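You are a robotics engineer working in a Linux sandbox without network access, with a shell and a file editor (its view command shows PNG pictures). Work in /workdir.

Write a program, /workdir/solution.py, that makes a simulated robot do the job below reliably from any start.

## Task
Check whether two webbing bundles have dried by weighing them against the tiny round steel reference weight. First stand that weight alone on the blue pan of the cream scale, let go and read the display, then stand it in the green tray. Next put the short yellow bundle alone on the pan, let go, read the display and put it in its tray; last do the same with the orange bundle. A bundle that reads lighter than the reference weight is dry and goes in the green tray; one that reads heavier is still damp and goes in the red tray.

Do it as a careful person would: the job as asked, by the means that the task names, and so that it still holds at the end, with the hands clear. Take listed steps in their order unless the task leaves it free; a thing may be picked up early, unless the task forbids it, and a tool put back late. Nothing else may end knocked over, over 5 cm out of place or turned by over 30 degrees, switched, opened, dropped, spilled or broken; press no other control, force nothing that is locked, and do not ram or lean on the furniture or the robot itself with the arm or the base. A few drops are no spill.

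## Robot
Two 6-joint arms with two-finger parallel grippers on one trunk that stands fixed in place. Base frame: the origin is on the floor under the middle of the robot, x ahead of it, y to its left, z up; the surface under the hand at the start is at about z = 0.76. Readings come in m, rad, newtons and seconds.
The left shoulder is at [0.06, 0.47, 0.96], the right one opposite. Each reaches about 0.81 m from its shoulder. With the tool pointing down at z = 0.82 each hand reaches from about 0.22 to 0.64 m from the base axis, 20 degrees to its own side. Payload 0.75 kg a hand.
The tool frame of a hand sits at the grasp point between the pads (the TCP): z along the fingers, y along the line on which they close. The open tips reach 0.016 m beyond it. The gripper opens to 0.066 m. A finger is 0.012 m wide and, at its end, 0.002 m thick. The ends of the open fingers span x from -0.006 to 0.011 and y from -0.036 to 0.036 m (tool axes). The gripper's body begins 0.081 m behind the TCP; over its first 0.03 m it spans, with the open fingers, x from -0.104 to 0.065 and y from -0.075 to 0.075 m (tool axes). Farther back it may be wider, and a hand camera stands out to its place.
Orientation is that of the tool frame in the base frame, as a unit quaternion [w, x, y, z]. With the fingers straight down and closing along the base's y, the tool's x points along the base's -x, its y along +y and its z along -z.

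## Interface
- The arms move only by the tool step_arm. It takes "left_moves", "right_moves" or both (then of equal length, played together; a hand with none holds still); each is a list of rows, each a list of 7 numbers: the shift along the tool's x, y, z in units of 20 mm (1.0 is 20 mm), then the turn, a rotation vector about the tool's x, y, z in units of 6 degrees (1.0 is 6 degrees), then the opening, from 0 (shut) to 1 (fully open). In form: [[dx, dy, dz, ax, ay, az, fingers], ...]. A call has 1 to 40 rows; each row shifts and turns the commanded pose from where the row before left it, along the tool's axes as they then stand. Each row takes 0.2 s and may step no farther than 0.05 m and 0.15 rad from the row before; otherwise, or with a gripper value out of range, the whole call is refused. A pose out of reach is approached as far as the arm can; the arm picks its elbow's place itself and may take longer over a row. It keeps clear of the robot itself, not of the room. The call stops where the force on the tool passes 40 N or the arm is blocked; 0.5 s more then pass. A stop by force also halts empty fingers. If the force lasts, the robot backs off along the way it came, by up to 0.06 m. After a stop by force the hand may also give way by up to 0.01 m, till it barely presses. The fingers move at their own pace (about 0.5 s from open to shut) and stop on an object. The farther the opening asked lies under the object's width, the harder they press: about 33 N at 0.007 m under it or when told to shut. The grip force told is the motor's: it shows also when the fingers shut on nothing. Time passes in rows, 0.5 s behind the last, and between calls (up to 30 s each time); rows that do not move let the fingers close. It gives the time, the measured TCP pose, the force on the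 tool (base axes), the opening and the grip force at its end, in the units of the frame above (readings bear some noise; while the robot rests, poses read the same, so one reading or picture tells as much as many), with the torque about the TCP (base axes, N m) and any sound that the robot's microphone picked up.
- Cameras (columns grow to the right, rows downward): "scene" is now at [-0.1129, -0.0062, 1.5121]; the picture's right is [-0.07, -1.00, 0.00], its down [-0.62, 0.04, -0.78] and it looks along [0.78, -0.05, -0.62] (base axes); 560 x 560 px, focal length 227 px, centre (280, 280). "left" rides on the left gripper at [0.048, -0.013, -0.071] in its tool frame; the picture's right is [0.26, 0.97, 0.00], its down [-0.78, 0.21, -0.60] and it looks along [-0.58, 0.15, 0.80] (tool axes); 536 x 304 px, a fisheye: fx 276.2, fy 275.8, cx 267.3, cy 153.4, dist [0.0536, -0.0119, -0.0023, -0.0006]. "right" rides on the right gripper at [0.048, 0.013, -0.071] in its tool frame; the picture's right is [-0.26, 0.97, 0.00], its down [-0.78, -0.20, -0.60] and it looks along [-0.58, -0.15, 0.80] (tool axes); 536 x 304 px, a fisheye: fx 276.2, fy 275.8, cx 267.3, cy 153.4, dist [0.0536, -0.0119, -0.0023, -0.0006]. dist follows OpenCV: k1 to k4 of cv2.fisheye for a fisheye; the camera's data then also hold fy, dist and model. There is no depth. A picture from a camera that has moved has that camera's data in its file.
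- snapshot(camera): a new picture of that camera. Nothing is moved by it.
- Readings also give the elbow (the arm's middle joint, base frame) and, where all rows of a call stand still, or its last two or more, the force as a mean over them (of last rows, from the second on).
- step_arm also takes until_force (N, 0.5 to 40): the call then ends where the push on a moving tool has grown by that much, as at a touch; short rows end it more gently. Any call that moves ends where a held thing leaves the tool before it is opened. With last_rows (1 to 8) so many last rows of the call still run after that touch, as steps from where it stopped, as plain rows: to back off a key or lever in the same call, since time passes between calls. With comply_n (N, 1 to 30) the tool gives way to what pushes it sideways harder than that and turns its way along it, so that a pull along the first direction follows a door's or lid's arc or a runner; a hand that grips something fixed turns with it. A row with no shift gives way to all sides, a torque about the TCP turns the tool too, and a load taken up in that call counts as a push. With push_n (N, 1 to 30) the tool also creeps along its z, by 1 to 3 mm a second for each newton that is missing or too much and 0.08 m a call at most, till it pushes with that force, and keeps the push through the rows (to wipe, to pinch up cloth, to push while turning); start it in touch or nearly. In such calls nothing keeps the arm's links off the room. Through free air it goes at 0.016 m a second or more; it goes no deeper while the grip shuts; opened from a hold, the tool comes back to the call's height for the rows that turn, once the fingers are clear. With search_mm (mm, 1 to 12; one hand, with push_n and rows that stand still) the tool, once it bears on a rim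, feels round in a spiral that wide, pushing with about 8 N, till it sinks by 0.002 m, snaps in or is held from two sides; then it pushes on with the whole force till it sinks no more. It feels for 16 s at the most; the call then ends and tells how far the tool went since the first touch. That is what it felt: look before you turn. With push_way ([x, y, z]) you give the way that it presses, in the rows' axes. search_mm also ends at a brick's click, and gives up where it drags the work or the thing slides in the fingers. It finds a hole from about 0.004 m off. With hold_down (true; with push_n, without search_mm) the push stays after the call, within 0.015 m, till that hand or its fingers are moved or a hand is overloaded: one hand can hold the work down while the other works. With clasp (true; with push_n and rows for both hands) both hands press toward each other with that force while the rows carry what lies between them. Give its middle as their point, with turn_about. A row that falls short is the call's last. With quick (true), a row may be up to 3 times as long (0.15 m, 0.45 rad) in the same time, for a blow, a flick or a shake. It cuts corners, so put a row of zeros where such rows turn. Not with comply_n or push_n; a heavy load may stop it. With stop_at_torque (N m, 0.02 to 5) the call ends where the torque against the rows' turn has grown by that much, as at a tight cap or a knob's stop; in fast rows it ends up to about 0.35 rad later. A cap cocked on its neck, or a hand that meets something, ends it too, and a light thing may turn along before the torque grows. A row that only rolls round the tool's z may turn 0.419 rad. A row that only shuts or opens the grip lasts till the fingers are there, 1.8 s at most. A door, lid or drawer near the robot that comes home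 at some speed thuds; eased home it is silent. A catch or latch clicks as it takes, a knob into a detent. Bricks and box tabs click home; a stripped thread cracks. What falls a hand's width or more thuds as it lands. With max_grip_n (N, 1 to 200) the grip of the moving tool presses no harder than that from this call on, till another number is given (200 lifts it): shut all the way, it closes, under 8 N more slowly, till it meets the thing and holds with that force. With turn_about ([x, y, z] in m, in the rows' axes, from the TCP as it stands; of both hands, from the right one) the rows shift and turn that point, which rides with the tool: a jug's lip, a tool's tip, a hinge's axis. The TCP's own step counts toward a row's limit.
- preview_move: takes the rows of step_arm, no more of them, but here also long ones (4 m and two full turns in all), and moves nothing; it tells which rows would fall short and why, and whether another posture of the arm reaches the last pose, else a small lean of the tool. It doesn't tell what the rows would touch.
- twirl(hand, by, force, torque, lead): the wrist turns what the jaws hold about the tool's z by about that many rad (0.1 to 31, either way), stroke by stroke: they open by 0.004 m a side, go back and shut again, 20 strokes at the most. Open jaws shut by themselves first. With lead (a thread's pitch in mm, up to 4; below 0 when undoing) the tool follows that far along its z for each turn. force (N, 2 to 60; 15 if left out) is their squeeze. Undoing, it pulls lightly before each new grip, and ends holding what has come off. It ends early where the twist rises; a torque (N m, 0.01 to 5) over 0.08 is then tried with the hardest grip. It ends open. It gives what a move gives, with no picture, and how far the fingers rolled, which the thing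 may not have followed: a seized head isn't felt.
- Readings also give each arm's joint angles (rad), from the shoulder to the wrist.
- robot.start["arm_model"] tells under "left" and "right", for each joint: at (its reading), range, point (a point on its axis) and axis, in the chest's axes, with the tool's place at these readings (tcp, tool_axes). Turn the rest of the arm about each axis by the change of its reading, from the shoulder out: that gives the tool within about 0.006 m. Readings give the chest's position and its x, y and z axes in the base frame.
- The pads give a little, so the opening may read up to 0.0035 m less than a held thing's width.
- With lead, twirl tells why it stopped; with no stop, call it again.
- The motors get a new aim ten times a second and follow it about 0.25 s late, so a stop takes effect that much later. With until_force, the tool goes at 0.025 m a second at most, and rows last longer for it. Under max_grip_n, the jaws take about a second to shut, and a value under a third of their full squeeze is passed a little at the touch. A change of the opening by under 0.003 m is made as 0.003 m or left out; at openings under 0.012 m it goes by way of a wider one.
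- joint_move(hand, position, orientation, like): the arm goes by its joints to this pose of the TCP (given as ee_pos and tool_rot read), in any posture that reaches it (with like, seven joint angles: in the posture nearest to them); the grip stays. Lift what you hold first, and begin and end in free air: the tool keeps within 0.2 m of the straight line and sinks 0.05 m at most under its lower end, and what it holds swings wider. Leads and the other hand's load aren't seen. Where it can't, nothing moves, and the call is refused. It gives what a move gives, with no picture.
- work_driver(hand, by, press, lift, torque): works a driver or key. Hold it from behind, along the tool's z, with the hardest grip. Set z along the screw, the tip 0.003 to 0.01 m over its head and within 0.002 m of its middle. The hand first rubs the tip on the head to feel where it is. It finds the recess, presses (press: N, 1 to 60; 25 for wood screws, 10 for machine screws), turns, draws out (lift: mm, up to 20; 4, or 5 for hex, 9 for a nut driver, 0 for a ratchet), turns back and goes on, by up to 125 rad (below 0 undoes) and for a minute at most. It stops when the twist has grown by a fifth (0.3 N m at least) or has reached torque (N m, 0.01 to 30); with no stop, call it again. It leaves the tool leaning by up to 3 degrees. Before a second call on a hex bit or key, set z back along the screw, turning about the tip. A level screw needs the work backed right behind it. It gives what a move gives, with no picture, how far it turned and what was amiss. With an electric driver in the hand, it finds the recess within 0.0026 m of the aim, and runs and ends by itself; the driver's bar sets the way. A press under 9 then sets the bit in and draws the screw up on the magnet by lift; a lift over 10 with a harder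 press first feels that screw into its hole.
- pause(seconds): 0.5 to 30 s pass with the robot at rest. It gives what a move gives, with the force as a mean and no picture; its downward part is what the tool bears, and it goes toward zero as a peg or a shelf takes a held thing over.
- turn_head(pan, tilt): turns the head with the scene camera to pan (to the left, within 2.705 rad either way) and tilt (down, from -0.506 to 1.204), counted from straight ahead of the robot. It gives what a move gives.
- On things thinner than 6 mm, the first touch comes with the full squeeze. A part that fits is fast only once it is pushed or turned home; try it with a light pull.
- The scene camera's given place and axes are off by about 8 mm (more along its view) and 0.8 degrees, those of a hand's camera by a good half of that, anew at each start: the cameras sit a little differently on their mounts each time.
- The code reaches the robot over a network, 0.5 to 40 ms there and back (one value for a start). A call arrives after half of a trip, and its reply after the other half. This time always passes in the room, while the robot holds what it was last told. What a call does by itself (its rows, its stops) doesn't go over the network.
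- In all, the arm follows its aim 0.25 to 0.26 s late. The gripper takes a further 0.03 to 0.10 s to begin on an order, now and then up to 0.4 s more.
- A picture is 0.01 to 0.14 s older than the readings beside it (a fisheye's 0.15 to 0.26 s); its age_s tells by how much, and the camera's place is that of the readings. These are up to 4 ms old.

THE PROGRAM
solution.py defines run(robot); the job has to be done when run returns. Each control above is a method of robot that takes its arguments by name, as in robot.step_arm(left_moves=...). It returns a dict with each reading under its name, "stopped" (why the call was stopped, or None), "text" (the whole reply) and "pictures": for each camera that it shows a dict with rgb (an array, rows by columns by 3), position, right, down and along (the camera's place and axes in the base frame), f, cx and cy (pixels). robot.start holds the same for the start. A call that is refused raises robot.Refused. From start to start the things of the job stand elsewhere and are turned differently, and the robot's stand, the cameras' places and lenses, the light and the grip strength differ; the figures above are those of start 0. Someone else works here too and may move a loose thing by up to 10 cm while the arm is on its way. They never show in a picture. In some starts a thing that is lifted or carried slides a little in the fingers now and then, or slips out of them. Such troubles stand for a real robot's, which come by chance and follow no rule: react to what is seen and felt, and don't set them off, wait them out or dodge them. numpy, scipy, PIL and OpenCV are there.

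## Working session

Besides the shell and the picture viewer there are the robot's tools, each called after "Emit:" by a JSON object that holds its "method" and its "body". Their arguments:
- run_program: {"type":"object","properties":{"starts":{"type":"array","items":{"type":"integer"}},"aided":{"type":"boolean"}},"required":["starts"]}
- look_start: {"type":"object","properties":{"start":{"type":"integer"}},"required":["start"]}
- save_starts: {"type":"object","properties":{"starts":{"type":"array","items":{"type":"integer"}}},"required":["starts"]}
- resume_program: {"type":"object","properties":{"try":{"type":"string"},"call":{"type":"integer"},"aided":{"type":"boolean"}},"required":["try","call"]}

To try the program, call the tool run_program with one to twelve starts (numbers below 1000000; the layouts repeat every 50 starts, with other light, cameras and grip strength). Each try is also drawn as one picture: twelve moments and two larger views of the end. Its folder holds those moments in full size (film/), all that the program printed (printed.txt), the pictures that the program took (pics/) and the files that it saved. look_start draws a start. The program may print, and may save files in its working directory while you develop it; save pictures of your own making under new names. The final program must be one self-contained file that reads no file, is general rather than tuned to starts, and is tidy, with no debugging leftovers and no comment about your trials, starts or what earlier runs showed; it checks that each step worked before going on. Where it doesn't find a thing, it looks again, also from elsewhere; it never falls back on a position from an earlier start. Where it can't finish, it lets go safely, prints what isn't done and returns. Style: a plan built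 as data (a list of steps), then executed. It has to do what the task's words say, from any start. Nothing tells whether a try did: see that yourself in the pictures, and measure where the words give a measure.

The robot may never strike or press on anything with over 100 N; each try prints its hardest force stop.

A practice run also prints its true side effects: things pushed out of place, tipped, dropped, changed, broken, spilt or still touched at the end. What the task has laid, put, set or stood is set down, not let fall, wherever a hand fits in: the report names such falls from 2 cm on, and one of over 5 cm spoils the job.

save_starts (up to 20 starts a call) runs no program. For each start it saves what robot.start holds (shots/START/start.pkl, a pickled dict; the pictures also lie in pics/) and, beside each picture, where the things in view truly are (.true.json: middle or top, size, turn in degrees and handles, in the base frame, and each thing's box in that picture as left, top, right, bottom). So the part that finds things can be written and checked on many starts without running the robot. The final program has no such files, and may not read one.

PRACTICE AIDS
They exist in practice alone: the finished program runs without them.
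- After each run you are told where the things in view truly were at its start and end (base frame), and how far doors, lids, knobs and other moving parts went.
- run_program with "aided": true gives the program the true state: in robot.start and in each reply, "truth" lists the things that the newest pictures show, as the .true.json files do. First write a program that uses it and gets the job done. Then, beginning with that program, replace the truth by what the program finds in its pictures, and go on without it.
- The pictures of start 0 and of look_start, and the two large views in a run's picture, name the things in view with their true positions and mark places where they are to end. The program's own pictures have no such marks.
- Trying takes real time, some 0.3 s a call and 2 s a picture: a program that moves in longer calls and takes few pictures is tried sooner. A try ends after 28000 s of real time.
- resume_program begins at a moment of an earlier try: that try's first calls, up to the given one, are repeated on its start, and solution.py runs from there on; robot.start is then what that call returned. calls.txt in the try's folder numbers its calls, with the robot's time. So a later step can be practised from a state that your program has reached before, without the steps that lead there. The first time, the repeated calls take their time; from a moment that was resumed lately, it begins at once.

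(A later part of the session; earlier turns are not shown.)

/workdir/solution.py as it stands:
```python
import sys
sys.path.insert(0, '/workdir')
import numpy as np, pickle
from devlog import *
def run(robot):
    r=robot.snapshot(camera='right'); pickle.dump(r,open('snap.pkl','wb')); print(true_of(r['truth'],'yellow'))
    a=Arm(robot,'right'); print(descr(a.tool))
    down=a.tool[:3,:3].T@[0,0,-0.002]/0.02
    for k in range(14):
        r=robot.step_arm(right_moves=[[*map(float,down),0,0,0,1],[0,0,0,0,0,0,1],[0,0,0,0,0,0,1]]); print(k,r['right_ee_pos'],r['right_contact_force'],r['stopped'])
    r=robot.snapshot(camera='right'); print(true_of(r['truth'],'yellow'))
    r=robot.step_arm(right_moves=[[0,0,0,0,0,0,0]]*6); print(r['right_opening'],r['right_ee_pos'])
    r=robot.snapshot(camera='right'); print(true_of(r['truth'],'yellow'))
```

Emit:
{"method": "resume_program", "body": {"try": "runs/009_start9", "call": 97, "aided": true}}

```text
start 9: the program ran to its end; ended at 166 s after 18 calls; force stops 1, the hardest at 60 N; side effects: webbing bundle is still touched; picture: runs/010_start9/film.png
truly, at the start (base frame, m): check weight middle [0.397, -0.499, 0.78], turned 85.0 degrees; counting scale pan top [0.58, 0.042, 0.864], turned -90.0 degrees; green pass tray top [0.45, -0.28, 0.764], turned 90.0 degrees; webbing bundle middle [0.512, -0.492, 0.772], turned -85.0 degrees; webbing bundle middle [0.314, 0.389, 0.775], turned -89.0 degrees; red reject tray top [0.52, 0.33, 0.764], turned 90.0 degrees; counting scale tare button middle [0.383, -0.048, 0.829], slid to -0.0 (shut 0.0, open 0.004); counting scale middle [0.525, 0.042, 0.812], turned -90.0 degrees; pass tray middle [0.45, -0.28, 0.79], turned 90.0 degrees; reject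 tray middle [0.52, 0.33, 0.79], turned 90.0 degrees
truly, at the end (base frame, m): check weight middle [0.464, -0.205, 0.784], turned 134.0 degrees; counting scale pan top [0.58, 0.043, 0.864], turned -90.0 degrees; green pass tray top [0.451, -0.279, 0.764], turned 90.0 degrees; webbing bundle middle [0.508, -0.493, 0.772], turned -85.0 degrees; webbing bundle middle [0.314, 0.389, 0.775], turned -89.0 degrees; red reject tray top [0.52, 0.33, 0.764], turned 90.0 degrees; pass tray middle [0.451, -0.279, 0.79], turned 90.0 degrees; webbing bundle middle [0.649, -0.585, 0.864], turned 88.0 degrees; webbing bundle middle [0.76, -0.515, 0.824], turned 179.0 degrees; webbing bundle middle [0.679, -0.28, 0.864], turned 92.0 degrees; sample crate middle [0.76, -0.585, 0.82], turned 90.0 degrees; webbing bundle middle [0.76, -0.585, 0.864], turned 91.0 degrees; webbing bundle middle [0.79, -0.353, 0.824], turned 178.0 degrees; webbing bundle middle [0.76, -0.655, 0.824], turned -179.0 degrees; webbing bundle middle [0.79, -0.28, 0.784], turned 92.0 degrees; sample crate middle [0.79, -0.28, 0.822], turned 90.0 degrees
truly, parts that move: counting scale tare button slides from 0 (shut) to 4 (open) mm: -0 at the start, -0 to -0 on the way, -0 at the end
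{'name': 'webbing bundle', 'centre': [0.512, -0.492, 0.772], 'size': [0.154, 0.04, 0.025], 'yaw': -85.0, 'tilt': 0, 'foot_top_z': [0.76, 0.785]}
[ 0.499 -0.469  0.797] h88 t-20 r-14
0 [0.4985, -0.468, 0.7955] [3.7, 0.1, 6.0] None
1 [0.498, -0.4679, 0.7924] [1.5, 1.0, 5.8] None
2 [0.4977, -0.4677, 0.79] [-1.1, 0.3, 6.4] None
3 [0.4979, -0.468, 0.7883] [-0.2, 0.5, 5.8] None
4 [0.4978, -0.4679, 0.7864] [0.2, 1.1, 4.6] None
5 [0.4977, -0.468, 0.7836] [0.9, 0.7, 5.3] None
6 [0.4976, -0.4679, 0.7814] [0.6, 0.9, 4.2] None
7 [0.4977, -0.4681, 0.7807] [-0.4, 0.3, 9.0] None
8 [0.4977, -0.4681, 0.7805] [-2.9, 0.8, 13.2] None
9 [0.4978, -0.468, 0.7804] [-4.6, 1.0, 15.4] None
10 [0.4978, -0.468, 0.7803] [-7.5, 2.0, 18.1] None
11 [0.498, -0.4678, 0.78] [-9.4, 2.3, 23.8] None
12 [0.498, -0.4677, 0.7798] [-11.9, 2.4, 26.4] None
13 [0.4981, -0.4677, 0.7797] [-9.6, 4.8, 29.9] None
{'name': 'webbing bundle', 'centre': [0.512, -0.492, 0.772], 'size': [0.154, 0.04, 0.025], 'yaw': -85.0, 'tilt': 0, 'foot_top_z': [0.76, 0.785]}
0.0433 [0.4984, -0.467, 0.7781]
{'name': 'webbing bundle', 'centre': [0.508, -0.493, 0.772], 'size': [0.154, 0.04, 0.025], 'yaw': -85.0, 'tilt': 0, 'foot_top_z': [0.76, 0.785]}
```

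```bash
cd /workdir && cp dev_solution.py solution.py && cat dev_solution.py build.sh && wc -l src/*.py && cat src/a_head.py src/b_geom.py
```

```text
import sys
sys.path.insert(0, '/workdir')
import devlog
def run(robot):
    devlog.run(robot)
#!/bin/sh
cd /workdir && cat src/[a-z]_*.py > main.py
  107 src/a_head.py
  101 src/b_geom.py
  175 src/c_pic.py
  124 src/d_belief.py
  253 src/e_see.py
  171 src/f_plan.py
   72 src/g_arm.py
  416 src/h_job.py
 1419 total
"""Weigh two webbing bundles against a steel reference weight and sort them into trays."""
import copy
from functools import cached_property
from itertools import islice, product
from typing import NamedTuple

import cv2
import numpy as np
from scipy.spatial.transform import Rotation

# Each step names a method of Job and gives its arguments.
PLAN = [
    ("survey",),
    ("put", "weight", "scale"),
    ("read", "weight"),
    ("put", "weight", "green"),
    ("put", "yellow", "scale"),
    ("read", "yellow"),
    ("sort", "yellow"),
    ("put", "orange", "scale"),
    ("read", "orange"),
    ("sort", "orange"),
    ("finish",),
]

# ------------------------------------------------------------------ what the things are like
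# Metres and radians. A thing's frame lies in the middle of its underside, with z up.

TABLE_Z = 0.76
HANDS = ("left", "right")
TRAYS = ("green", "red")
BUNDLES = ("yellow", "orange")
LOADS = ("weight",) + BUNDLES
SIZE = {
    "weight": np.array([0.024, 0.024, 0.040]),
    "yellow": np.array([0.154, 0.040, 0.025]),
    "orange": np.array([0.190, 0.060, 0.030]),
    "green": np.array([0.228, 0.248, 0.060]),
    "red": np.array([0.228, 0.248, 0.060]),
    "scale": np.array([0.380, 0.310, 0.104]),
}
# The coloured box that shows of a thing: a tray narrows downward, a bundle's white band is left out.
SHOWN = {"yellow": (0.153, 0.0325, 0.024, 0.003), "orange": (0.190, 0.053, 0.027, 0.003),
         "green": (0.238, 0.259, 0.060, 0.0015), "red": (0.238, 0.259, 0.060, 0.0015)}
TRAY_WALL, TRAY_FLOOR = 0.007, 0.004
# Crates stand behind the trays; other gear takes up the bench from this far beside the outer tray's middle.
CLUTTER_HEIGHT, FREE_BESIDE_TRAY = 0.12, 0.46
PAN_MIDDLE, PAN_HALF = np.array([0.055, 0.0, 0.104]), np.array([0.133, 0.153])
LEVEL = {"scale": TABLE_Z + PAN_MIDDLE[2], "green": TABLE_Z + TRAY_FLOOR, "red": TABLE_Z + TRAY_FLOOR}
# Least and greatest x and y of the part of the bench that the hands can work on.
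WORKSPACE = np.array([[0.24, -0.78], [0.76, 0.62]])
# Corners of the dark front panel and of the lit display, as the reader sees them, clockwise from top left.
PANEL = np.array([[-107, 133, 88], [-107, -133, 88], [-189, -133, 43], [-189, 133, 43]]) / 1000
DISPLAY = np.array([[-130, 105, 75.7], [-130, -17, 75.7], [-163, -17, 57.5], [-163, 105, 57.5]]) / 1000
# Rings round the weight: radius, height, half the arc that shows toward the viewer, and a number of points.
KNOB_RIM, SHOULDER_RIM, FOOT_RIM = (0.008, 0.040, np.pi, 20), (0.012, 0.025, 1.9, 20), (0.012, 0.0, 1.2, 6)
# Its polished shoulder mirrors the room as streaks that run up toward the neck.
STREAKS, STREAK_RISE = (0.008, 0.028, 1.9, 16), 0.7
# Hue, leeway of the hue (degrees) and least saturation (of 255).
COLOUR = {"green": (128, 26, 60), "red": (1, 11, 90), "orange": (21, 6.5, 95),
          "yellow": (46, 10, 85), "blue": (225, 20, 100)}
# The display's digits. Their pitch and the width of the " g" behind them are shares of the display's width.
DIGIT_PITCH, UNIT_WIDTH = 0.142, 0.234
DIGIT_ART = """
...++#+... ...+++.... ...+##+... ...+#++... .....+#+.. ..+++++++. ...++#+... +#######+. ...+##+... ...++++...
..######+. .+####+... .+######+. .+######+. ....+###.. .+#######. ..######+. +########. .+######+. .+######..
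.###..+##. .##+##+... .##+..+##. +##+..###. ...+####.. .+#+...... .+##..+#+. ......+##. .##+..+##. .##+..###.
.##+...##. ....##+... ......+##. ......+##. ...##+##.. .##+...... .##+...... .....+##.. .##+..+##. +##...+##.
.##....##+ ....##+... ......###. .....+##+. ..##..##.. .#######.. .##+++++.. .....##+.. .+##++##+. +##...+##+
.##....##+ ....##+... ....+###.. ...+###+.. .##...##.. .########. +########. ....##+... ..+#####.. .###.+###+
.##....##+ ....##.... ...+##+... ....++##+. +#+...##.. .......##+ +##+..+##+ ...+##.... .##+..+##. .+#######+
.##+...##. ....##.... ..+##+.... ......+##. #########+ .......### .##....##+ ...##+.... +##....##+ ......+##.
.##+..+##. ....##.... .###...... +##...+##+ +#+######+ .++....##+ .##+...##+ ..+##+.... +##....##+ ..+...+##.
.+##++##+. .++####++. +####++++. .###++###. .....+##.. .###++###. .+##++###. ..+##..... .###..###. .###++##+.
..+####+.. .########. +########. ..#####+.. ......##.. ..+#####.. ..+####+.. ..+##..... ..######.. ..+####...
"""

# ------------------------------------------------------------------ what the robot is like

SHOULDER = {"left": np.array([0.06, 0.47, 0.96]), "right": np.array([0.06, -0.47, 0.96])}
UPPER_ARM, FOREARM, WRIST_TO_TCP = np.array([0.06, 0.0, 0.3]), 0.3, 0.2
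FULL_OPENING = 0.066
# Outline of an open finger as the hand camera sees it, in the tool frame.
FINGER_OUTLINE = np.array([[13.7, 45.9, -10], [8.4, 33, 17.6], [-2, 33, 17.6], [-16.2, 36.6, -25]]) / 1000
# Cuts through a finger along the tool's z: z, least x, greatest x, thickness.
FINGER_CUTS = np.array([[17.6, -2, 8.5, 2], [0, -8, 12, 9], [-20, -15, 16, 17], [-40, -22, 22, 23],
                        [-55, -28, 28, 26], [-75, -30, 30, 26]]) / 1000
# Least and greatest corner of the gripper's rail, its camera and the bracket opposite.
HAND_BLOCKS = np.array([[[-25, -75, -100], [25, 75, -75]], [[30, -35, -100], [65, 35, -70]],
                        [[-110, -35, -150], [-60, 35, -100]]]) / 1000
PINCH = np.array([0.003, 0.0, 0.010])
LONGEST_REACH = 0.59
# How far the command has to lead each joint for it to move, backward and forward.
JOINT_LAG = np.array([[-3, -44, -16, -4, -6, -4], [3.5, -2, 3, 4, 5, 5]]) / 1000
# Spread of the joints' errors at first, and what one radian of travel and one short move add to it.
JOINT_ERROR = np.array([25, 15, 25, 45, 40, 70]) / 1000
JOINT_DRIFT = np.array([25, 20, 25, 40, 40, 45]) / 1000
JOINT_PLAY = np.array([2, 2, 3, 5, 5, 7]) / 1000
# The range in which each joint is at ease, and how far beyond it begins to be strained.
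JOINT_EASE = np.array([[-1.4, -1.0, 1.05, -0.6, 0.8, -2.0], [1.4, 0.8, 2.3, 0.6, 1.75, 2.0]])
JOINT_GIVE = np.array([0.5, 0.3, 0.35, 0.8, 0.35, 0.5])
PARKED = {"left": (0.27, 0.42, 1.08), "right": (0.27, -0.42, 1.08)}
# How a hand camera looks at a thing: from how far, and at what angle above its axis.
GAZE = {"weight": (0.17, 0.2), "yellow": (0.23, 0.1), "orange": (0.26, 0.1), "scale": (0.2, 0.3)}
WIDE_GAZE = (0.28, 0.1)
# Metres a row.
BRISK, GENTLE = 0.022, 0.007


# ------------------------------------------------------------------ frames and kinematics

inverse = np.linalg.inv


def shift(x=0.0, y=0.0, z=0.0):
    """Frames that are only shifted; the arguments may be arrays."""
    frames = np.zeros(np.broadcast(x, y, z).shape + (4, 4)) + np.eye(4)
    frames[..., 0, 3], frames[..., 1, 3], frames[..., 2, 3] = x, y, z
    return frames


def turn(axis, angle):
    """Frames that are only turned about "x", "y" or "z"; the angle may be an array."""
    i, j = {"x": (1, 2), "y": (2, 0), "z": (0, 1)}[axis]
    frames = np.zeros(np.shape(angle) + (4, 4)) + np.eye(4)
    frames[..., i, i] = frames[..., j, j] = np.cos(angle)
    frames[..., j, i], frames[..., i, j] = np.sin(angle), -np.sin(angle)
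    return frames


def frame(position, axes):
    result = shift(*position)
    result[:3, :3] = axes
    return result


def nudge(step):
    """The frame reached by a shift and a rotation vector."""
    return frame(step[:3], cv2.Rodrigues(np.array(step[3:], float))[0])


def step_between(a, b):
    """The shift and rotation vector, in the axes of frame a, that lead to frame b."""
    step = inverse(a) @ b
    return np.r_[step[:3, 3], Rotation.from_matrix(step[:3, :3]).as_rotvec()]


def placed(frames, points):
    return points @ np.swapaxes(frames[..., :3, :3], -1, -2) + frames[..., None, :3, 3]


def unit(vectors):
    return vectors / np.maximum(np.linalg.norm(vectors, axis=-1, keepdims=True), 1e-12)


def grid(*axes):
    return np.stack(np.meshgrid(*axes, indexing="ij"), -1).reshape(-1, len(axes))


def span(half, step):
    """Evenly spaced values from -half to half, with zero among them."""
    return np.linspace(-half, half, 2 * int(np.ceil(half / step)) + 1)


def in_workspace(points):
    return np.all((points[..., :2] > WORKSPACE[0]) & (points[..., :2] < WORKSPACE[1]), axis=-1)


def pointing(heading, tilt):
    """Tool orientation that points down, with the tips leaning by tilt toward the heading."""
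    return turn("z", heading) @ turn("y", np.pi - tilt)


def forward(hand, joints):
    """Tool frames for joint angles. Both arms count their angles the way the right one does."""
    q = np.moveaxis(joints, -1, 0)
    elbow = shift(*SHOULDER[hand]) @ turn("z", q[0]) @ turn("y", q[1]) @ shift(*UPPER_ARM)
    wrist = elbow @ turn("y", q[2]) @ shift(z=FOREARM)
    return wrist @ turn("z", q[3]) @ turn("y", q[4]) @ turn("z", q[5]) @ shift(z=WRIST_TO_TCP)


def joints_for(hand, tools):
    """Joint angles for tool frames; the elbow is straight where they are out of reach."""
    x, y, z = np.moveaxis(tools[..., :3, 3] - WRIST_TO_TCP * tools[..., :3, 2] - SHOULDER[hand], -1, 0)
    upper, crook = np.linalg.norm(UPPER_ARM), np.arctan2(UPPER_ARM[0], UPPER_ARM[2])
    bend = np.arccos(np.clip((x * x + y * y + z * z - upper ** 2 - FOREARM ** 2) / (2 * upper * FOREARM), -1, 1))
    waist = np.arctan2(y, x)
    lean = np.arctan2(np.hypot(x, y), z) - np.arctan2(FOREARM * np.sin(bend), upper + FOREARM * np.cos(bend))
    rest = turn("y", -lean - bend) @ turn("z", -waist) @ tools
    return np.stack([waist, lean - crook, bend + crook, np.arctan2(rest[..., 1, 2], rest[..., 0, 2]),
                     np.arccos(np.clip(rest[..., 2, 2], -1, 1)), np.arctan2(rest[..., 2, 1], -rest[..., 2, 0])], -1)


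def box_edges(low, high, step=0.012):
    """Points along the twelve edges of a box."""
    points = grid(*(np.linspace(a, b, 2 + int((b - a) / step)) for a, b in zip(low, high)))
    return points[(np.isclose(points, low) | np.isclose(points, high)).sum(1) >= 2]


def bounds(size):
    return size * [-0.5, -0.5, 0], size * [0.5, 0.5, 1]


def finger_points(opening, side):
    """Points along the edges of one finger, in the tool frame."""
    z = np.linspace(FINGER_CUTS[0, 0], FINGER_CUTS[-1, 0], 16)
    low, high, thickness = (np.interp(-z, -FINGER_CUTS[:, 0], FINGER_CUTS[:, k]) for k in (1, 2, 3))
    return np.vstack([np.c_[x, side * (opening / 2 + y), z] for x in (low, high) for y in (0 * z, thickness)])
```

```bash
cd /workdir && cat src/c_pic.py src/d_belief.py
```

```text
# ------------------------------------------------------------------ pictures

class Picture:
    """One picture with its lens, and the posture of the arm that took it."""

    def __init__(self, camera, data, joints=None, opening=None):
        self.camera, self.joints, self.opening = camera, joints, opening
        self.rgb = np.ascontiguousarray(data["rgb"], np.uint8)
        axes = Rotation.from_matrix(np.array([data["right"], data["down"], data["along"]]).T).as_matrix()
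        self.given_pose = frame(data["position"], axes)
        self.focal = np.array([data["f"], data.get("fy", data["f"])])
        self.centre = np.array([data["cx"], data["cy"]])
        self.bulge = np.r_[np.array(data["dist"])[::-1], 1.0] if data.get("model") == "fisheye" else None
        self.size = np.array(self.rgb.shape[1::-1])

    def project(self, points):
        """Pixels of points in the camera's frame."""
        if self.bulge is None:
            return self.centre + self.focal * points[..., :2] / np.maximum(points[..., 2:], 1e-6)
        radius = np.maximum(np.linalg.norm(points[..., :2], axis=-1, keepdims=True), 1e-9)
        angle = np.minimum(np.arctan2(radius, points[..., 2:]), 1.5)
        return self.centre + self.focal * points[..., :2] * angle * np.polyval(self.bulge, angle ** 2) / radius

    def rays(self, pixels):
        """Unit directions of pixels in the camera's frame."""
        flat = (pixels - self.centre) / self.focal
        if self.bulge is None:
            return unit(np.c_[flat, np.ones(len(flat))])
        angle = radius = np.linalg.norm(flat, axis=1)
        for _ in range(6):
            angle = radius / np.polyval(self.bulge, angle ** 2)
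        return np.c_[unit(flat) * np.sin(angle)[:, None], np.cos(angle)]

    def shows(self, pixels, margin=2):
        return np.all((pixels >= margin) & (pixels <= self.size - 1 - margin), axis=-1)

    @staticmethod
    def sample(image, pixels):
        """Values of an image at a table (rows by columns by 2) of pixels; zero outside."""
        pixels = np.clip(pixels, -9, 9999).astype(np.float32)
        return cv2.remap(image, pixels[..., 0], pixels[..., 1], cv2.INTER_LINEAR)

    @cached_property
    def smooth(self):
        return cv2.GaussianBlur(self.rgb.astype(np.float32), (0, 0), 0.7)

    @cached_property
    def hsv(self):
        return cv2.cvtColor(self.smooth, cv2.COLOR_RGB2HSV) * np.float32([1, 255, 1])

    def coloured(self, name):
        """Mask of a colour, centred on the hue that its most vivid pixels have in this light."""
        hue, leeway, least_saturation = COLOUR[name]
        off = (self.hsv[..., 0] - hue + 180) % 360 - 180
        strong = (self.hsv[..., 1] > least_saturation) & (self.hsv[..., 2] > 40)
        vividness = cv2.erode(np.ptp(self.smooth, axis=2) * (strong & (np.abs(off) < leeway)), np.ones((3, 3)))
        vivid = vividness > max(0.75 * vividness.max(), 80)
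        if vivid.sum() > 20:
            off = off - np.median(off[vivid])
        return cv2.morphologyEx((strong & (np.abs(off) < leeway)).astype(np.uint8), cv2.MORPH_OPEN, np.ones((3, 3)))

    def hull(self, points, margin=0):
        """Mask of the convex hull of points in the camera's frame, grown by a margin in pixels."""
        mask = np.zeros(self.rgb.shape[:2], np.uint8)
        corners = cv2.convexHull(np.round(np.clip(self.project(points), -3000, 3000)).astype(np.int32))
        return cv2.dilate(cv2.fillConvexPoly(mask, corners, 1), np.ones((2 * margin + 1,) * 2)) > 0

    @cached_property
    def _gradients(self):
        """Colour gradients as a doubled-angle vector, their squared size, and the size that grain alone gives."""
        gx, gy = (cv2.Sobel(self.smooth, cv2.CV_32F, *order) / 8 for order in ((1, 0), (0, 1)))
        xx, yy, xy = (gx * gx).sum(2), (gy * gy).sum(2), (gx * gy).sum(2)
        return np.dstack([xx - yy, 2 * xy]), xx + yy, float(np.sqrt(np.percentile(xx + yy, 30)))

    @property
    def grain(self):
        return max(self._gradients[2], 0.6)

    @cached_property
    def edge_field(self):
        """Direction of the edges as a doubled-angle vector whose length nears 1 on a clear edge."""
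        doubled, power, _ = self._gradients
        return doubled / (power + (5 * self.grain) ** 2)[..., None]


class Outline:
    """Sharp edges of a thing, as points with a direction, in the thing's frame."""

    def __init__(self, points, directions):
        self.points, self.directions = points, unit(directions)

    @classmethod
    def of_lines(cls, lines, spacing):
        points, directions = [], []
        for a, b in lines:
            count = max(4, round(np.linalg.norm(b - a) / spacing))
            points += [a + (b - a) * (k + 0.5) / count for k in range(count)]
            directions += [b - a] * count
        return cls(np.array(points), np.array(directions))

    @classmethod
    def of_polygons(cls, polygons, spacing):
        return cls.of_lines([line for p in polygons for line in zip(p, np.roll(p, 1, axis=0))], spacing)

    @classmethod
    def of_rings(cls, rings):
        """Rings of the weight, for a viewer who lies toward +x."""
        points, directions = [], []
        for ring in rings:
            radius, height, arc, count = ring
            for angle in arc * np.linspace(-0.95, 0.95, count):
                x, y = np.cos(angle), np.sin(angle)
                points.append([radius * x, radius * y, height])
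                directions.append([-x, -y, STREAK_RISE] if ring is STREAKS else [-y, x, 0])
        return cls(np.array(points), np.array(directions))

    def moved(self, pose):
        return Outline(placed(pose, self.points), self.directions @ pose[:3, :3].T)

    def seen(self, picture, views):
        """Pixels and normals of the edges, for frames of the thing in the camera's frame."""
        pixels = picture.project(placed(views, self.points))
        along = unit(picture.project(placed(views, self.points + 1e-4 * self.directions)) - pixels)
        return pixels, along[..., ::-1] * [-1, 1]

    def match(self, picture, views):
        """For each of many views, how well the picture has these edges: 0 by chance, 1 at best."""
        scores = []
        for batch in np.array_split(views, len(views) // 4000 + 1):
            pixels, normals = self.seen(picture, batch)
            field, (nx, ny) = picture.sample(picture.edge_field, pixels), np.moveaxis(normals, -1, 0)
            scores.append((field[..., 0] * (nx * nx - ny * ny) + field[..., 1] * 2 * nx * ny).mean(1))
        return np.concatenate(scores)

    def misfit(self, picture, view, reach):
        """Pair the edges with those in the picture; gives their distances in pixels as a function of the view."""
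        pixels, normals = self.seen(picture, view)
        offsets = span(reach, 0.2)
        probes = pixels[:, None] + offsets[:, None] * normals[:, None]
        contrast = np.linalg.norm(picture.sample(picture.smooth, probes + normals[:, None])
                                  - picture.sample(picture.smooth, probes - normals[:, None]), axis=-1)
        best = np.argmax(contrast * (1 - 0.3 * (offsets / reach) ** 2), axis=1)
        found = pixels + offsets[best, None] * normals
        clear = ((contrast.max(1) > 7 * picture.grain) & (np.abs(offsets[best]) < reach - 0.1)
                 & picture.shows(pixels, reach + 2))
        points, found, normals = self.points[clear], found[clear], normals[clear]
        return lambda view: ((picture.project(placed(view, points)) - found) * normals).sum(1)


def outside_box(rays, view, corners):
    """Angles by which rays miss a box with these eight corners; negative for those that meet it."""
    seen = placed(view, corners)
    planes = unit(np.cross(seen[BOX_EDGES[:, 0]], seen[BOX_EDGES[:, 1]]))
    planes = np.vstack([planes, -planes])
    planes = planes[(planes @ seen.T).max(1) < 1e-9]
    return (rays @ planes.T).max(1) if len(planes) else np.ones(len(rays))


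def box_corners(length, width, height, inset=0.0):
    """Corners of a box whose underside may be drawn in all round."""
    return np.array([[x * (length / 2 - inset * (1 - z)), y * (width / 2 - inset * (1 - z)), z * height]
                     for x, y, z in product((-1, 1), (-1, 1), (0, 1))])


BOX_EDGES = np.array([(k, k | bit) for k in range(8) for bit in (1, 2, 4) if not k & bit])
CORNERS = {name: box_corners(*shape) for name, shape in SHOWN.items()}
FINGERS = Outline.of_lines([(a * [1, side, 1], b * [1, side, 1]) for side in (1, -1)
                            for a, b in zip(FINGER_OUTLINE, FINGER_OUTLINE[1:])], 0.0025)
PAN = PAN_MIDDLE + np.array([[1, 1, 0], [1, -1, 0], [-1, -1, 0], [-1, 1, 0]]) * np.r_[PAN_HALF, 0]
SCALE_TOP = Outline.of_polygons([PAN, PANEL, DISPLAY], 0.02)
SCALE_FRONT = Outline.of_polygons([DISPLAY], 0.006)
WEIGHT_RIMS = Outline.of_rings([KNOB_RIM, SHOULDER_RIM])
WEIGHT_LOOKS = Outline.of_rings([KNOB_RIM, SHOULDER_RIM, FOOT_RIM, STREAKS])


# ------------------------------------------------------------------ what is known, and how well

class Belief:
    """A Kalman filter over where things stand, how the cameras sit, and how far the joints are off their readings."""

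    PARTS = HANDS + ("left camera", "right camera", "scene camera") + tuple(SIZE)
    SLOT = {name: np.arange(6 * k, 6 * k + 6) for k, name in enumerate(PARTS)}
    SETTLED = np.array([0.004, 0.004, 0.0004, 0.004, 0.004, 0.06])
    GLIMPSED = np.array([0.012, 0.012, 0.0004, 0.004, 0.004, 0.1])
    SHIFTED = np.array([0.05, 0.05, 0.0004, 0.004, 0.004, 0.5])
    CREEPING = np.array([0.0005, 0.0005, 0.0, 0.0, 0.0, 0.004])
    SLIDING = np.array([0.003, 0.003, 0.003, 0.05, 0.05, 0.05])

    def __init__(self):
        self.mean, self.covariance = np.zeros(6 * len(self.PARTS)), np.eye(6 * len(self.PARTS))
        self.base = {}
        self.holder = {}
        for hand in HANDS:
            self.reset(hand, None, JOINT_ERROR)
        self.reset("scene camera", np.eye(4), [0.006, 0.006, 0.012, 0.012, 0.012, 0.012])

    def copy(self):
        return copy.deepcopy(self)

    def reset(self, name, pose, spread, holder=None):
        """Forget a part and start anew from a pose; that of a held thing is given in its holder's tool frame."""
        slot = self.SLOT[name]
        self.base[name], self.holder[name], self.mean[slot] = pose, holder, 0
        self.covariance[slot], self.covariance[:, slot] = 0, 0
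        self.loosen(name, spread)

    def loosen(self, name, spread):
        """Grow less sure of a part. The weight is round, so its turn about its own axis is left alone."""
        spread = np.r_[spread[:5], 1e-5] if name == "weight" else spread
        self.covariance[self.SLOT[name], self.SLOT[name]] += np.square(spread)

    def forget(self, name):
        self.base.pop(name, None)

    def knows(self, name):
        return name in self.base

    def pose(self, name, mean=None):
        return self.base[name] @ nudge((self.mean if mean is None else mean)[self.SLOT[name]])

    def joint_errors(self, hand):
        return self.mean[self.SLOT[hand]]

    def camera(self, picture, mean=None):
        """Frame of the camera that took a picture."""
        mean = self.mean if mean is None else mean
        pose = self.pose(picture.camera + " camera", mean)
        if picture.camera == "scene":
            return picture.given_pose @ pose
        return forward(picture.camera, picture.joints + mean[self.SLOT[picture.camera]]) @ pose

    def _rides_along(self, picture, name):
        return name == "fingers" or self.holder[name] == picture.camera

    def view(self, picture, name, mean=None):
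        """Frame of a thing, or of the camera's own fingers, in the camera's frame."""
        pose = np.eye(4) if name == "fingers" else self.pose(name, mean)
        if self._rides_along(picture, name):
            return inverse(self.pose(picture.camera + " camera", mean)) @ pose
        return inverse(self.camera(picture, mean)) @ pose

    def refined(self, picture, name, misfit, noise, tolerances):
        """The belief that best explains a misfit (pixels, as a function of the view), and what that costs.

        All pixels together count like a dozen independent ones with the given noise; those beyond
        the tolerance, which shrinks from round to round, count for little.
        """
        parts = [picture.camera + " camera"] + [name] * (name != "fingers")
        if picture.camera != "scene" and not self._rides_along(picture, name):
            parts.append(picture.camera)
        slots = np.concatenate([self.SLOT[part] for part in parts])
        gain = self.covariance[:, slots] @ inverse(np.linalg.cholesky(self.covariance[np.ix_(slots, slots)])).T
        z, identity, small = np.zeros(len(slots)), np.eye(len(slots)), 1e-5
        for tolerance in tolerances:
            mean = self.mean + gain @ z
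            view = self.view(picture, name, mean)
            errors = misfit(view)
            by_view = np.array([misfit(view @ nudge(small * axis)) - errors for axis in np.eye(6)]).T / small
            steps = inverse(view) @ [self.view(picture, name, mean + small * column) for column in gain.T] / small
            slopes = by_view @ steps[:, [0, 1, 2, 2, 0, 1], [3, 3, 3, 1, 2, 0]].T
            worth = min(1.0, 12 / max(len(errors), 1)) / noise ** 2
            weights = worth / (1 + (errors / tolerance) ** 2)
            curvature = identity + slopes.T @ (weights[:, None] * slopes)
            z = z - np.linalg.solve(curvature, z + slopes.T @ (weights * errors))
        result = self.copy()
        result.mean = self.mean + gain @ z
        result.covariance = self.covariance - gain @ (identity - inverse(curvature)) @ gain.T
        errors = misfit(result.view(picture, name))
        return result, z @ z + worth * tolerance ** 2 * np.log1p((errors / tolerance) ** 2).sum()

    def on_level(self, picture, pixels, height):
        """Where the rays of pixels meet a level plane; far away for those that do not."""
        camera = self.camera(picture)
        rays = picture.rays(pixels) @ camera[:3, :3].T
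        return camera[:3, 3] + rays * ((height - camera[2, 3]) / np.minimum(rays[:, 2], -1e-3))[:, None]

    def covers(self, place, points):
        """Whether points lie over the scale's pan or a tray."""
        if not self.knows(place):
            return np.zeros(np.shape(points)[:-1], bool)
        pose = self.pose(place)
        local = (points[..., :2] - pose[:2, 3]) @ pose[:2, :2]
        middle, half = (PAN_MIDDLE[:2], PAN_HALF) if place == "scale" else (0, SIZE[place][:2] / 2)
        return np.all(np.abs(local - middle) < half, axis=-1)

    def level(self, points):
        """Height of the surface that a thing rests on at these points."""
        return np.select([self.covers(place, points) for place in LEVEL], list(LEVEL.values()), TABLE_Z)

    def resting_at(self, picture, pixels, rise):
        """Where a thing would rest that shows at these pixels with a part this high, and which pixels those are."""
        spots, indices = [], []
        for level in {TABLE_Z, *LEVEL.values()}:
            points = self.on_level(picture, pixels, level + rise) - [0, 0, rise]
            indices.append(np.flatnonzero((self.level(points) == level) & in_workspace(points)))
            spots.append(points[indices[-1]])
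        return np.vstack(spots), np.concatenate(indices)
```

```bash
cd /workdir && cat src/e_see.py
```

```text
# ------------------------------------------------------------------ finding things in pictures
# Each see_... function returns an improved belief, or None if the picture does not show the thing.

def pixels_of(mask):
    return np.argwhere(mask)[:, ::-1].astype(float)


def behind_fingers(belief, picture):
    """Mask of what a hand camera's own fingers hide."""
    if picture.camera == "scene":
        return np.zeros(picture.rgb.shape[:2], bool)
    view = belief.view(picture, "fingers")
    left, right = (picture.hull(placed(view, finger_points(picture.opening, side)), 5) for side in (1, -1))
    return left | right


def see_outline(belief, picture, name, outline, first_view, noise):
    """Fit edges, starting from a view that a search has found. Gives the belief, its cost and the share that fits."""
    result, view = belief, first_view
    for reach in (4, 2.5, 2):
        misfit = outline.misfit(picture, view, reach)
        result, cost = belief.refined(picture, name, misfit, noise, (30, 4, 1.5, 0.8))
        view = result.view(picture, name)
    return result, cost, np.sum(np.abs(misfit(view)) < 1.2) / len(outline.points)


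def see_fingers(belief, picture):
    """Learn how a hand camera sits from the outline of its open fingers."""
    offsets = grid(span(0.013, 0.0007), span(0.013, 0.0007), span(0.014, 0.002))
    views = shift(*offsets.T) @ belief.view(picture, "fingers")
    best = views[np.argmax(FINGERS.match(picture, views))]
    result, _, share = see_outline(belief, picture, "fingers", FINGERS, best, 0.5)
    return result if share > 0.75 else None


def find_scale(belief, picture):
    """Search the scene picture for the pan, panel and display of the scale."""
    poses = grid(np.arange(0.42, 0.66, 0.007), span(0.3, 0.007), span(0.24, 0.04))
    poses = shift(poses[:, 0], poses[:, 1], TABLE_Z) @ turn("z", poses[:, 2])
    views = inverse(belief.camera(picture)) @ poses
    best = np.argmax(SCALE_TOP.match(picture, views))
    belief = belief.copy()
    belief.reset("scale", poses[best], Belief.SHIFTED)
    result, _, share = see_outline(belief, picture, "scale", SCALE_TOP, views[best], 0.7)
    return result if share > 0.55 else None


def see_display(belief, picture):
    offsets = grid(span(0.04, 0.002), span(0.04, 0.002), span(0.012, 0.006), span(0.12, 0.03))
    middle = shift(*DISPLAY.mean(0))
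    views = belief.view(picture, "scale") @ middle @ shift(*offsets.T[:3]) @ turn("z", offsets[:, 3]) @ inverse(middle)
    best = views[np.argmax(SCALE_FRONT.match(picture, views))]
    result, _, share = see_outline(belief, picture, "scale", SCALE_FRONT, best, 1.5)
    return result if share > 0.6 else None


def display_ink(belief, picture, across, down):
    """Darkness of the display, from 0 to 1, on a grid given in shares of its width and height."""
    points = (DISPLAY[0] + across[:, None] * (DISPLAY[1] - DISPLAY[0])
              + down[:, None, None] * (DISPLAY[3] - DISPLAY[0]))
    grey = picture.sample(picture.smooth, picture.project(placed(belief.view(picture, "scale"), points))).mean(2)
    return (grey.max() - grey) / max(np.ptp(grey), 1.0)


def read_display(belief, picture):
    """The grams on the display, or None if they cannot be read with confidence."""
    across, down = np.linspace(0.07, 0.93, 200), np.linspace(0.13, 0.675, 11)
    inked = across[display_ink(belief, picture, across, down).max(0) > 0.55]
    count = round((np.ptp(inked) + 0.024 - UNIT_WIDTH) / DIGIT_PITCH) if len(inked) else 0
    left, digits = (1 - UNIT_WIDTH - count * DIGIT_PITCH) / 2, ""
    for k in range(count):
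        cell = left + DIGIT_PITCH * (k + np.linspace(0.05, 0.95, 10))
        inks = np.array([display_ink(belief, picture, cell + du, down + dv).ravel()
                         for du, dv in grid(span(0.018, 0.006), span(0.05, 0.025))])
        likeness = (unit(inks - inks.mean(1, keepdims=True)) @ DIGITS.T).max(0)
        runner_up, best = np.argsort(likeness)[-2:]
        if likeness[best] < 0.75 or likeness[best] - likeness[runner_up] < 0.02:
            return None
        digits += str(best)
    return int(digits) if digits else None


def digit_shapes():
    rows = [[[".+#".index(mark) for mark in cell] for cell in line.split()] for line in DIGIT_ART.strip().splitlines()]
    shapes = np.array([cv2.GaussianBlur(shape, (0, 0), 0.6).ravel() for shape in np.float64(rows).swapaxes(0, 1)])
    return unit(shapes - shapes.mean(1, keepdims=True))


DIGITS = digit_shapes()


def rim_rays(picture, patch, hidden, slack):
    """Rays along the outer rim of a patch, without its dents and without where something else cuts it off."""
    rim = np.vstack(cv2.findContours(patch.astype(np.uint8), cv2.RETR_EXTERNAL, cv2.CHAIN_APPROX_NONE)[0])[:, 0]
    rays = picture.rays(rim)
    facing = rays @ Rotation.align_vectors([rays.mean(0)], [[0, 0, 1]])[0].as_matrix()
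    flat = (picture.focal[0] * facing[:, :2] / np.maximum(facing[:, 2:], 0.2)).astype(np.float32)
    hull = cv2.convexHull(flat)
    outer = np.array([cv2.pointPolygonTest(hull, point, True) for point in flat.tolist()]) < slack
    free = cv2.dilate(hidden.astype(np.uint8), np.ones((5, 5)))[rim[:, 1], rim[:, 0]] == 0
    rays = rays[outer & free & picture.shows(rim)]
    return rays[::len(rays) // 200 + 1]


def fit_box(belief, picture, name, patch, hidden):
    """Fit a thing's box to the rim of a coloured patch. Gives the belief, its cost, and whether the patch suits."""
    focal, corners = picture.focal[0], CORNERS[name]
    noise = np.hypot(0.6, 0.001 * focal / np.linalg.norm(belief.view(picture, name)[:3, 3]))
    rays = rim_rays(picture, patch, hidden, 2 * noise)
    if len(rays) < 25:
        return belief, np.inf, False

    def misfit(view):
        return outside_box(rays, view, corners) * focal + 0.3

    result, cost = belief.refined(picture, name, misfit, noise, noise * np.array([30, 12, 6, 3, 2, 1.2, 1, 1]))
    view = result.view(picture, name)
    box = picture.hull(placed(view, box_edges(corners.min(0), corners.max(0)))) & ~hidden
    stray = np.mean(outside_box(picture.rays(pixels_of(patch)[::3]), view, corners) * focal > 2.5 * noise)
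    fitting = np.mean(np.abs(misfit(view)) < 2 * noise)
    return result, cost, stray < 0.05 and fitting > 0.5 and np.sum(patch & box) > 0.4 * box.sum()


def see_box(belief, picture, name, search=True):
    """Find a tray or bundle by its colour: where it is believed to be or, with a search, elsewhere."""
    hidden = behind_fingers(belief, picture)
    count, labels, stats, centres = cv2.connectedComponentsWithStats(picture.coloured(name) * ~hidden)
    blobs = [k for k in np.argsort(-stats[:, 4]) if k > 0 and stats[k, 4] >= 20]
    known, stays, cost_of_staying = belief.knows(name), None, np.inf
    if known:
        near = picture.hull(placed(belief.view(picture, name), box_edges(*bounds(SIZE[name]))), 12)
        patch = np.isin(labels, [k for k in blobs if near[labels == k].mean() > 0.6])
        if patch.any():
            result, cost, suits = fit_box(belief, picture, name, patch, hidden)
            stays, cost_of_staying = (result, cost) if suits else (None, np.inf)
        if belief.holder[name] or cost_of_staying < 25:
            return stays
        if not search:
            return None
    level = belief.pose(name)[2, 3] if known else TABLE_Z
    places = belief.on_level(picture, centres, level + SIZE[name][2] / 2)
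    blobs = [k for k in blobs if in_workspace(places[k])
             and (not known or np.linalg.norm((places[k] - belief.pose(name)[:3, 3])[:2]) < 0.24)]
    best, least_cost = stays, cost_of_staying - 15
    for seed in blobs[:3]:
        patch = np.isin(labels, [k for k in blobs if np.linalg.norm(places[k] - places[seed]) < 0.75 * SIZE[name][0]
                                 and stats[k, 4] > 0.05 * stats[seed, 4]])
        for pose in box_guesses(belief, picture, name, patch, level):
            shifted = belief.copy()
            shifted.reset(name, pose, Belief.SHIFTED)
            result, cost, suits = fit_box(shifted, picture, name, patch, hidden)
            if suits and cost < least_cost:
                best, least_cost = result, cost
    return best


def box_guesses(belief, picture, name, patch, level):
    """Rough poses of a box from the rectangle that its patch covers, taken both ways round."""
    spots = belief.on_level(picture, pixels_of(patch), level + SIZE[name][2] / 2)
    middle, _, angle = cv2.minAreaRect(spots[:, :2].astype(np.float32))
    height = TABLE_Z if name in TRAYS else float(belief.level(np.array(middle)))
    if height != level:
        spots = belief.on_level(picture, pixels_of(patch), height + SIZE[name][2] / 2)
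        middle, _, angle = cv2.minAreaRect(spots[:, :2].astype(np.float32))
    return shift(*middle, height) @ turn("z", np.radians([angle, angle + 90]))


def find_clutter(belief, picture):
    """Boxes (frame and size) for the blue crates in the scene picture, and for the gear beside the work."""
    scale = picture.hull(placed(belief.view(picture, "scale"), box_edges(*bounds(SIZE["scale"]))), 3)
    blue = (picture.coloured("blue") > 0) & ~scale
    count, labels = cv2.connectedComponents(cv2.dilate(blue.astype(np.uint8), np.ones((11, 11))))
    edge = min(belief.pose(name)[1, 3] for name in TRAYS) - FREE_BESIDE_TRAY
    areas = [[(WORKSPACE[0, 0], edge - 0.4), (WORKSPACE[1, 0], edge)]]
    for k in range(1, count):
        spots = belief.on_level(picture, pixels_of(blue & (labels == k)), TABLE_Z)
        spots = spots[in_workspace(spots), :2]
        if len(spots) > 150:
            areas.append(np.percentile(spots, [0.5, 99.5], axis=0))
    return [(shift(*(low + high) / 2, TABLE_Z), np.r_[high - low, CLUTTER_HEIGHT]) for low, high in np.array(areas)]


def dark_spots(belief, clutter, picture):
    """Places where the scene picture has a small dark spot on the bare table, as the weight makes, likeliest first."""
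    whiteness = picture.smooth.min(2)
    dip = cv2.morphologyEx(whiteness, cv2.MORPH_BLACKHAT, np.ones((9, 9))) * (np.ptp(picture.smooth, axis=2) < 45)
    dip = cv2.GaussianBlur(dip, (0, 0), 1.2)
    peaks = pixels_of((dip == cv2.dilate(dip, np.ones((7, 7)))) & (dip > 8))
    angles = np.linspace(0, 2 * np.pi, 16, endpoint=False)
    around = picture.sample(whiteness, peaks[:, None] + 8 * np.c_[np.cos(angles), np.sin(angles)])
    scores = picture.sample(dip, peaks[None])[0] * np.median(around, axis=1) ** 2
    spots, indices = belief.resting_at(picture, peaks, 0.03)
    sights = np.linspace(spots + [0, 0, 0.015], belief.camera(picture)[:3, 3], 80, axis=1)
    bare = (spots[:, 2] < TABLE_Z + 0.001) & (Room(belief, clutter, without=("table",)).gap(sights) > 0)
    return list(spots[bare][np.argsort(-scores[indices[bare]])])


def facing(views):
    """The turns about their own z that bring the x axes of these frames toward the camera."""
    toward = inverse(views)[..., :3, 3]
    return turn("z", np.arctan2(toward[..., 1], toward[..., 0]))


def fit_weight(belief, picture, reach, least_match):
    """Fit the weight's rims within a reach of where it is believed to be."""
    view = belief.view(picture, "weight")
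    outline, toward = WEIGHT_LOOKS.moved(facing(view)), unit(inverse(view)[:3, 3])
    pixel = np.linalg.norm(view[:3, 3]) / picture.focal[0]
    offsets = grid(span(reach, 2 * pixel), span(reach, 2 * pixel), [0.0])
    offsets = offsets[np.argsort(-outline.match(picture, view @ shift(*offsets.T)))[:40]]
    offsets = (offsets[:, None] + grid(span(pixel, pixel), span(pixel, pixel), [0.0])).reshape(-1, 1, 3)
    offsets = (offsets + span(0.015, 0.005)[:, None] * toward).reshape(-1, 3)
    scores = outline.match(picture, view @ shift(*offsets.T))
    DEBUG.append((reach, round(float(scores.max()), 2)))
    if scores.max() < least_match:
        return None
    best = offsets[np.argmax(scores)]
    found = view @ shift(*best)
    rims = WEIGHT_RIMS.moved(facing(found))
    result, cost, share = see_outline(belief, picture, "weight", rims, found, 0.8)
    DEBUG.append((round(float(cost), 1), float(share)))
    if not belief.holder["weight"] and (cost > 25 or share < 0.5):
        shifted = belief.copy()
        shifted.reset("weight", belief.pose("weight") @ shift(*best[:2]), Belief.SHIFTED)
        result, cost, share = see_outline(shifted, picture, "weight", rims, found, 0.8)
    return result if share >= 0.5 else None


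def see_weight(belief, picture, search=True):
    """Find the upright weight by its rims and streaks: where it is believed to be or, with a search, elsewhere."""
    result = fit_weight(belief, picture, 0.02, 0.34) if belief.knows("weight") else None
    if result or not search:
        return result
    camera = belief.camera(picture)
    spots = belief.resting_at(picture, grid(*(np.arange(0.0, size, 2) for size in picture.size)), 0.03)[0]
    spots = spots[np.linalg.norm(spots - camera[:3, 3], axis=1) < 0.35]
    if not len(spots):
        return None
    views = inverse(camera) @ shift(*spots.T)
    shifted = belief.copy()
    shifted.reset("weight", shift(*spots[np.argmax(WEIGHT_LOOKS.match(picture, views @ facing(views)))]), Belief.SHIFTED)
    return fit_weight(shifted, picture, 0.004, 0.4)


def see(belief, picture, name, search):
    if name == "scale":
        return see_display(belief, picture)
    return see_weight(belief, picture, search) if name == "weight" else see_box(belief, picture, name, search)


DEBUG = []
```

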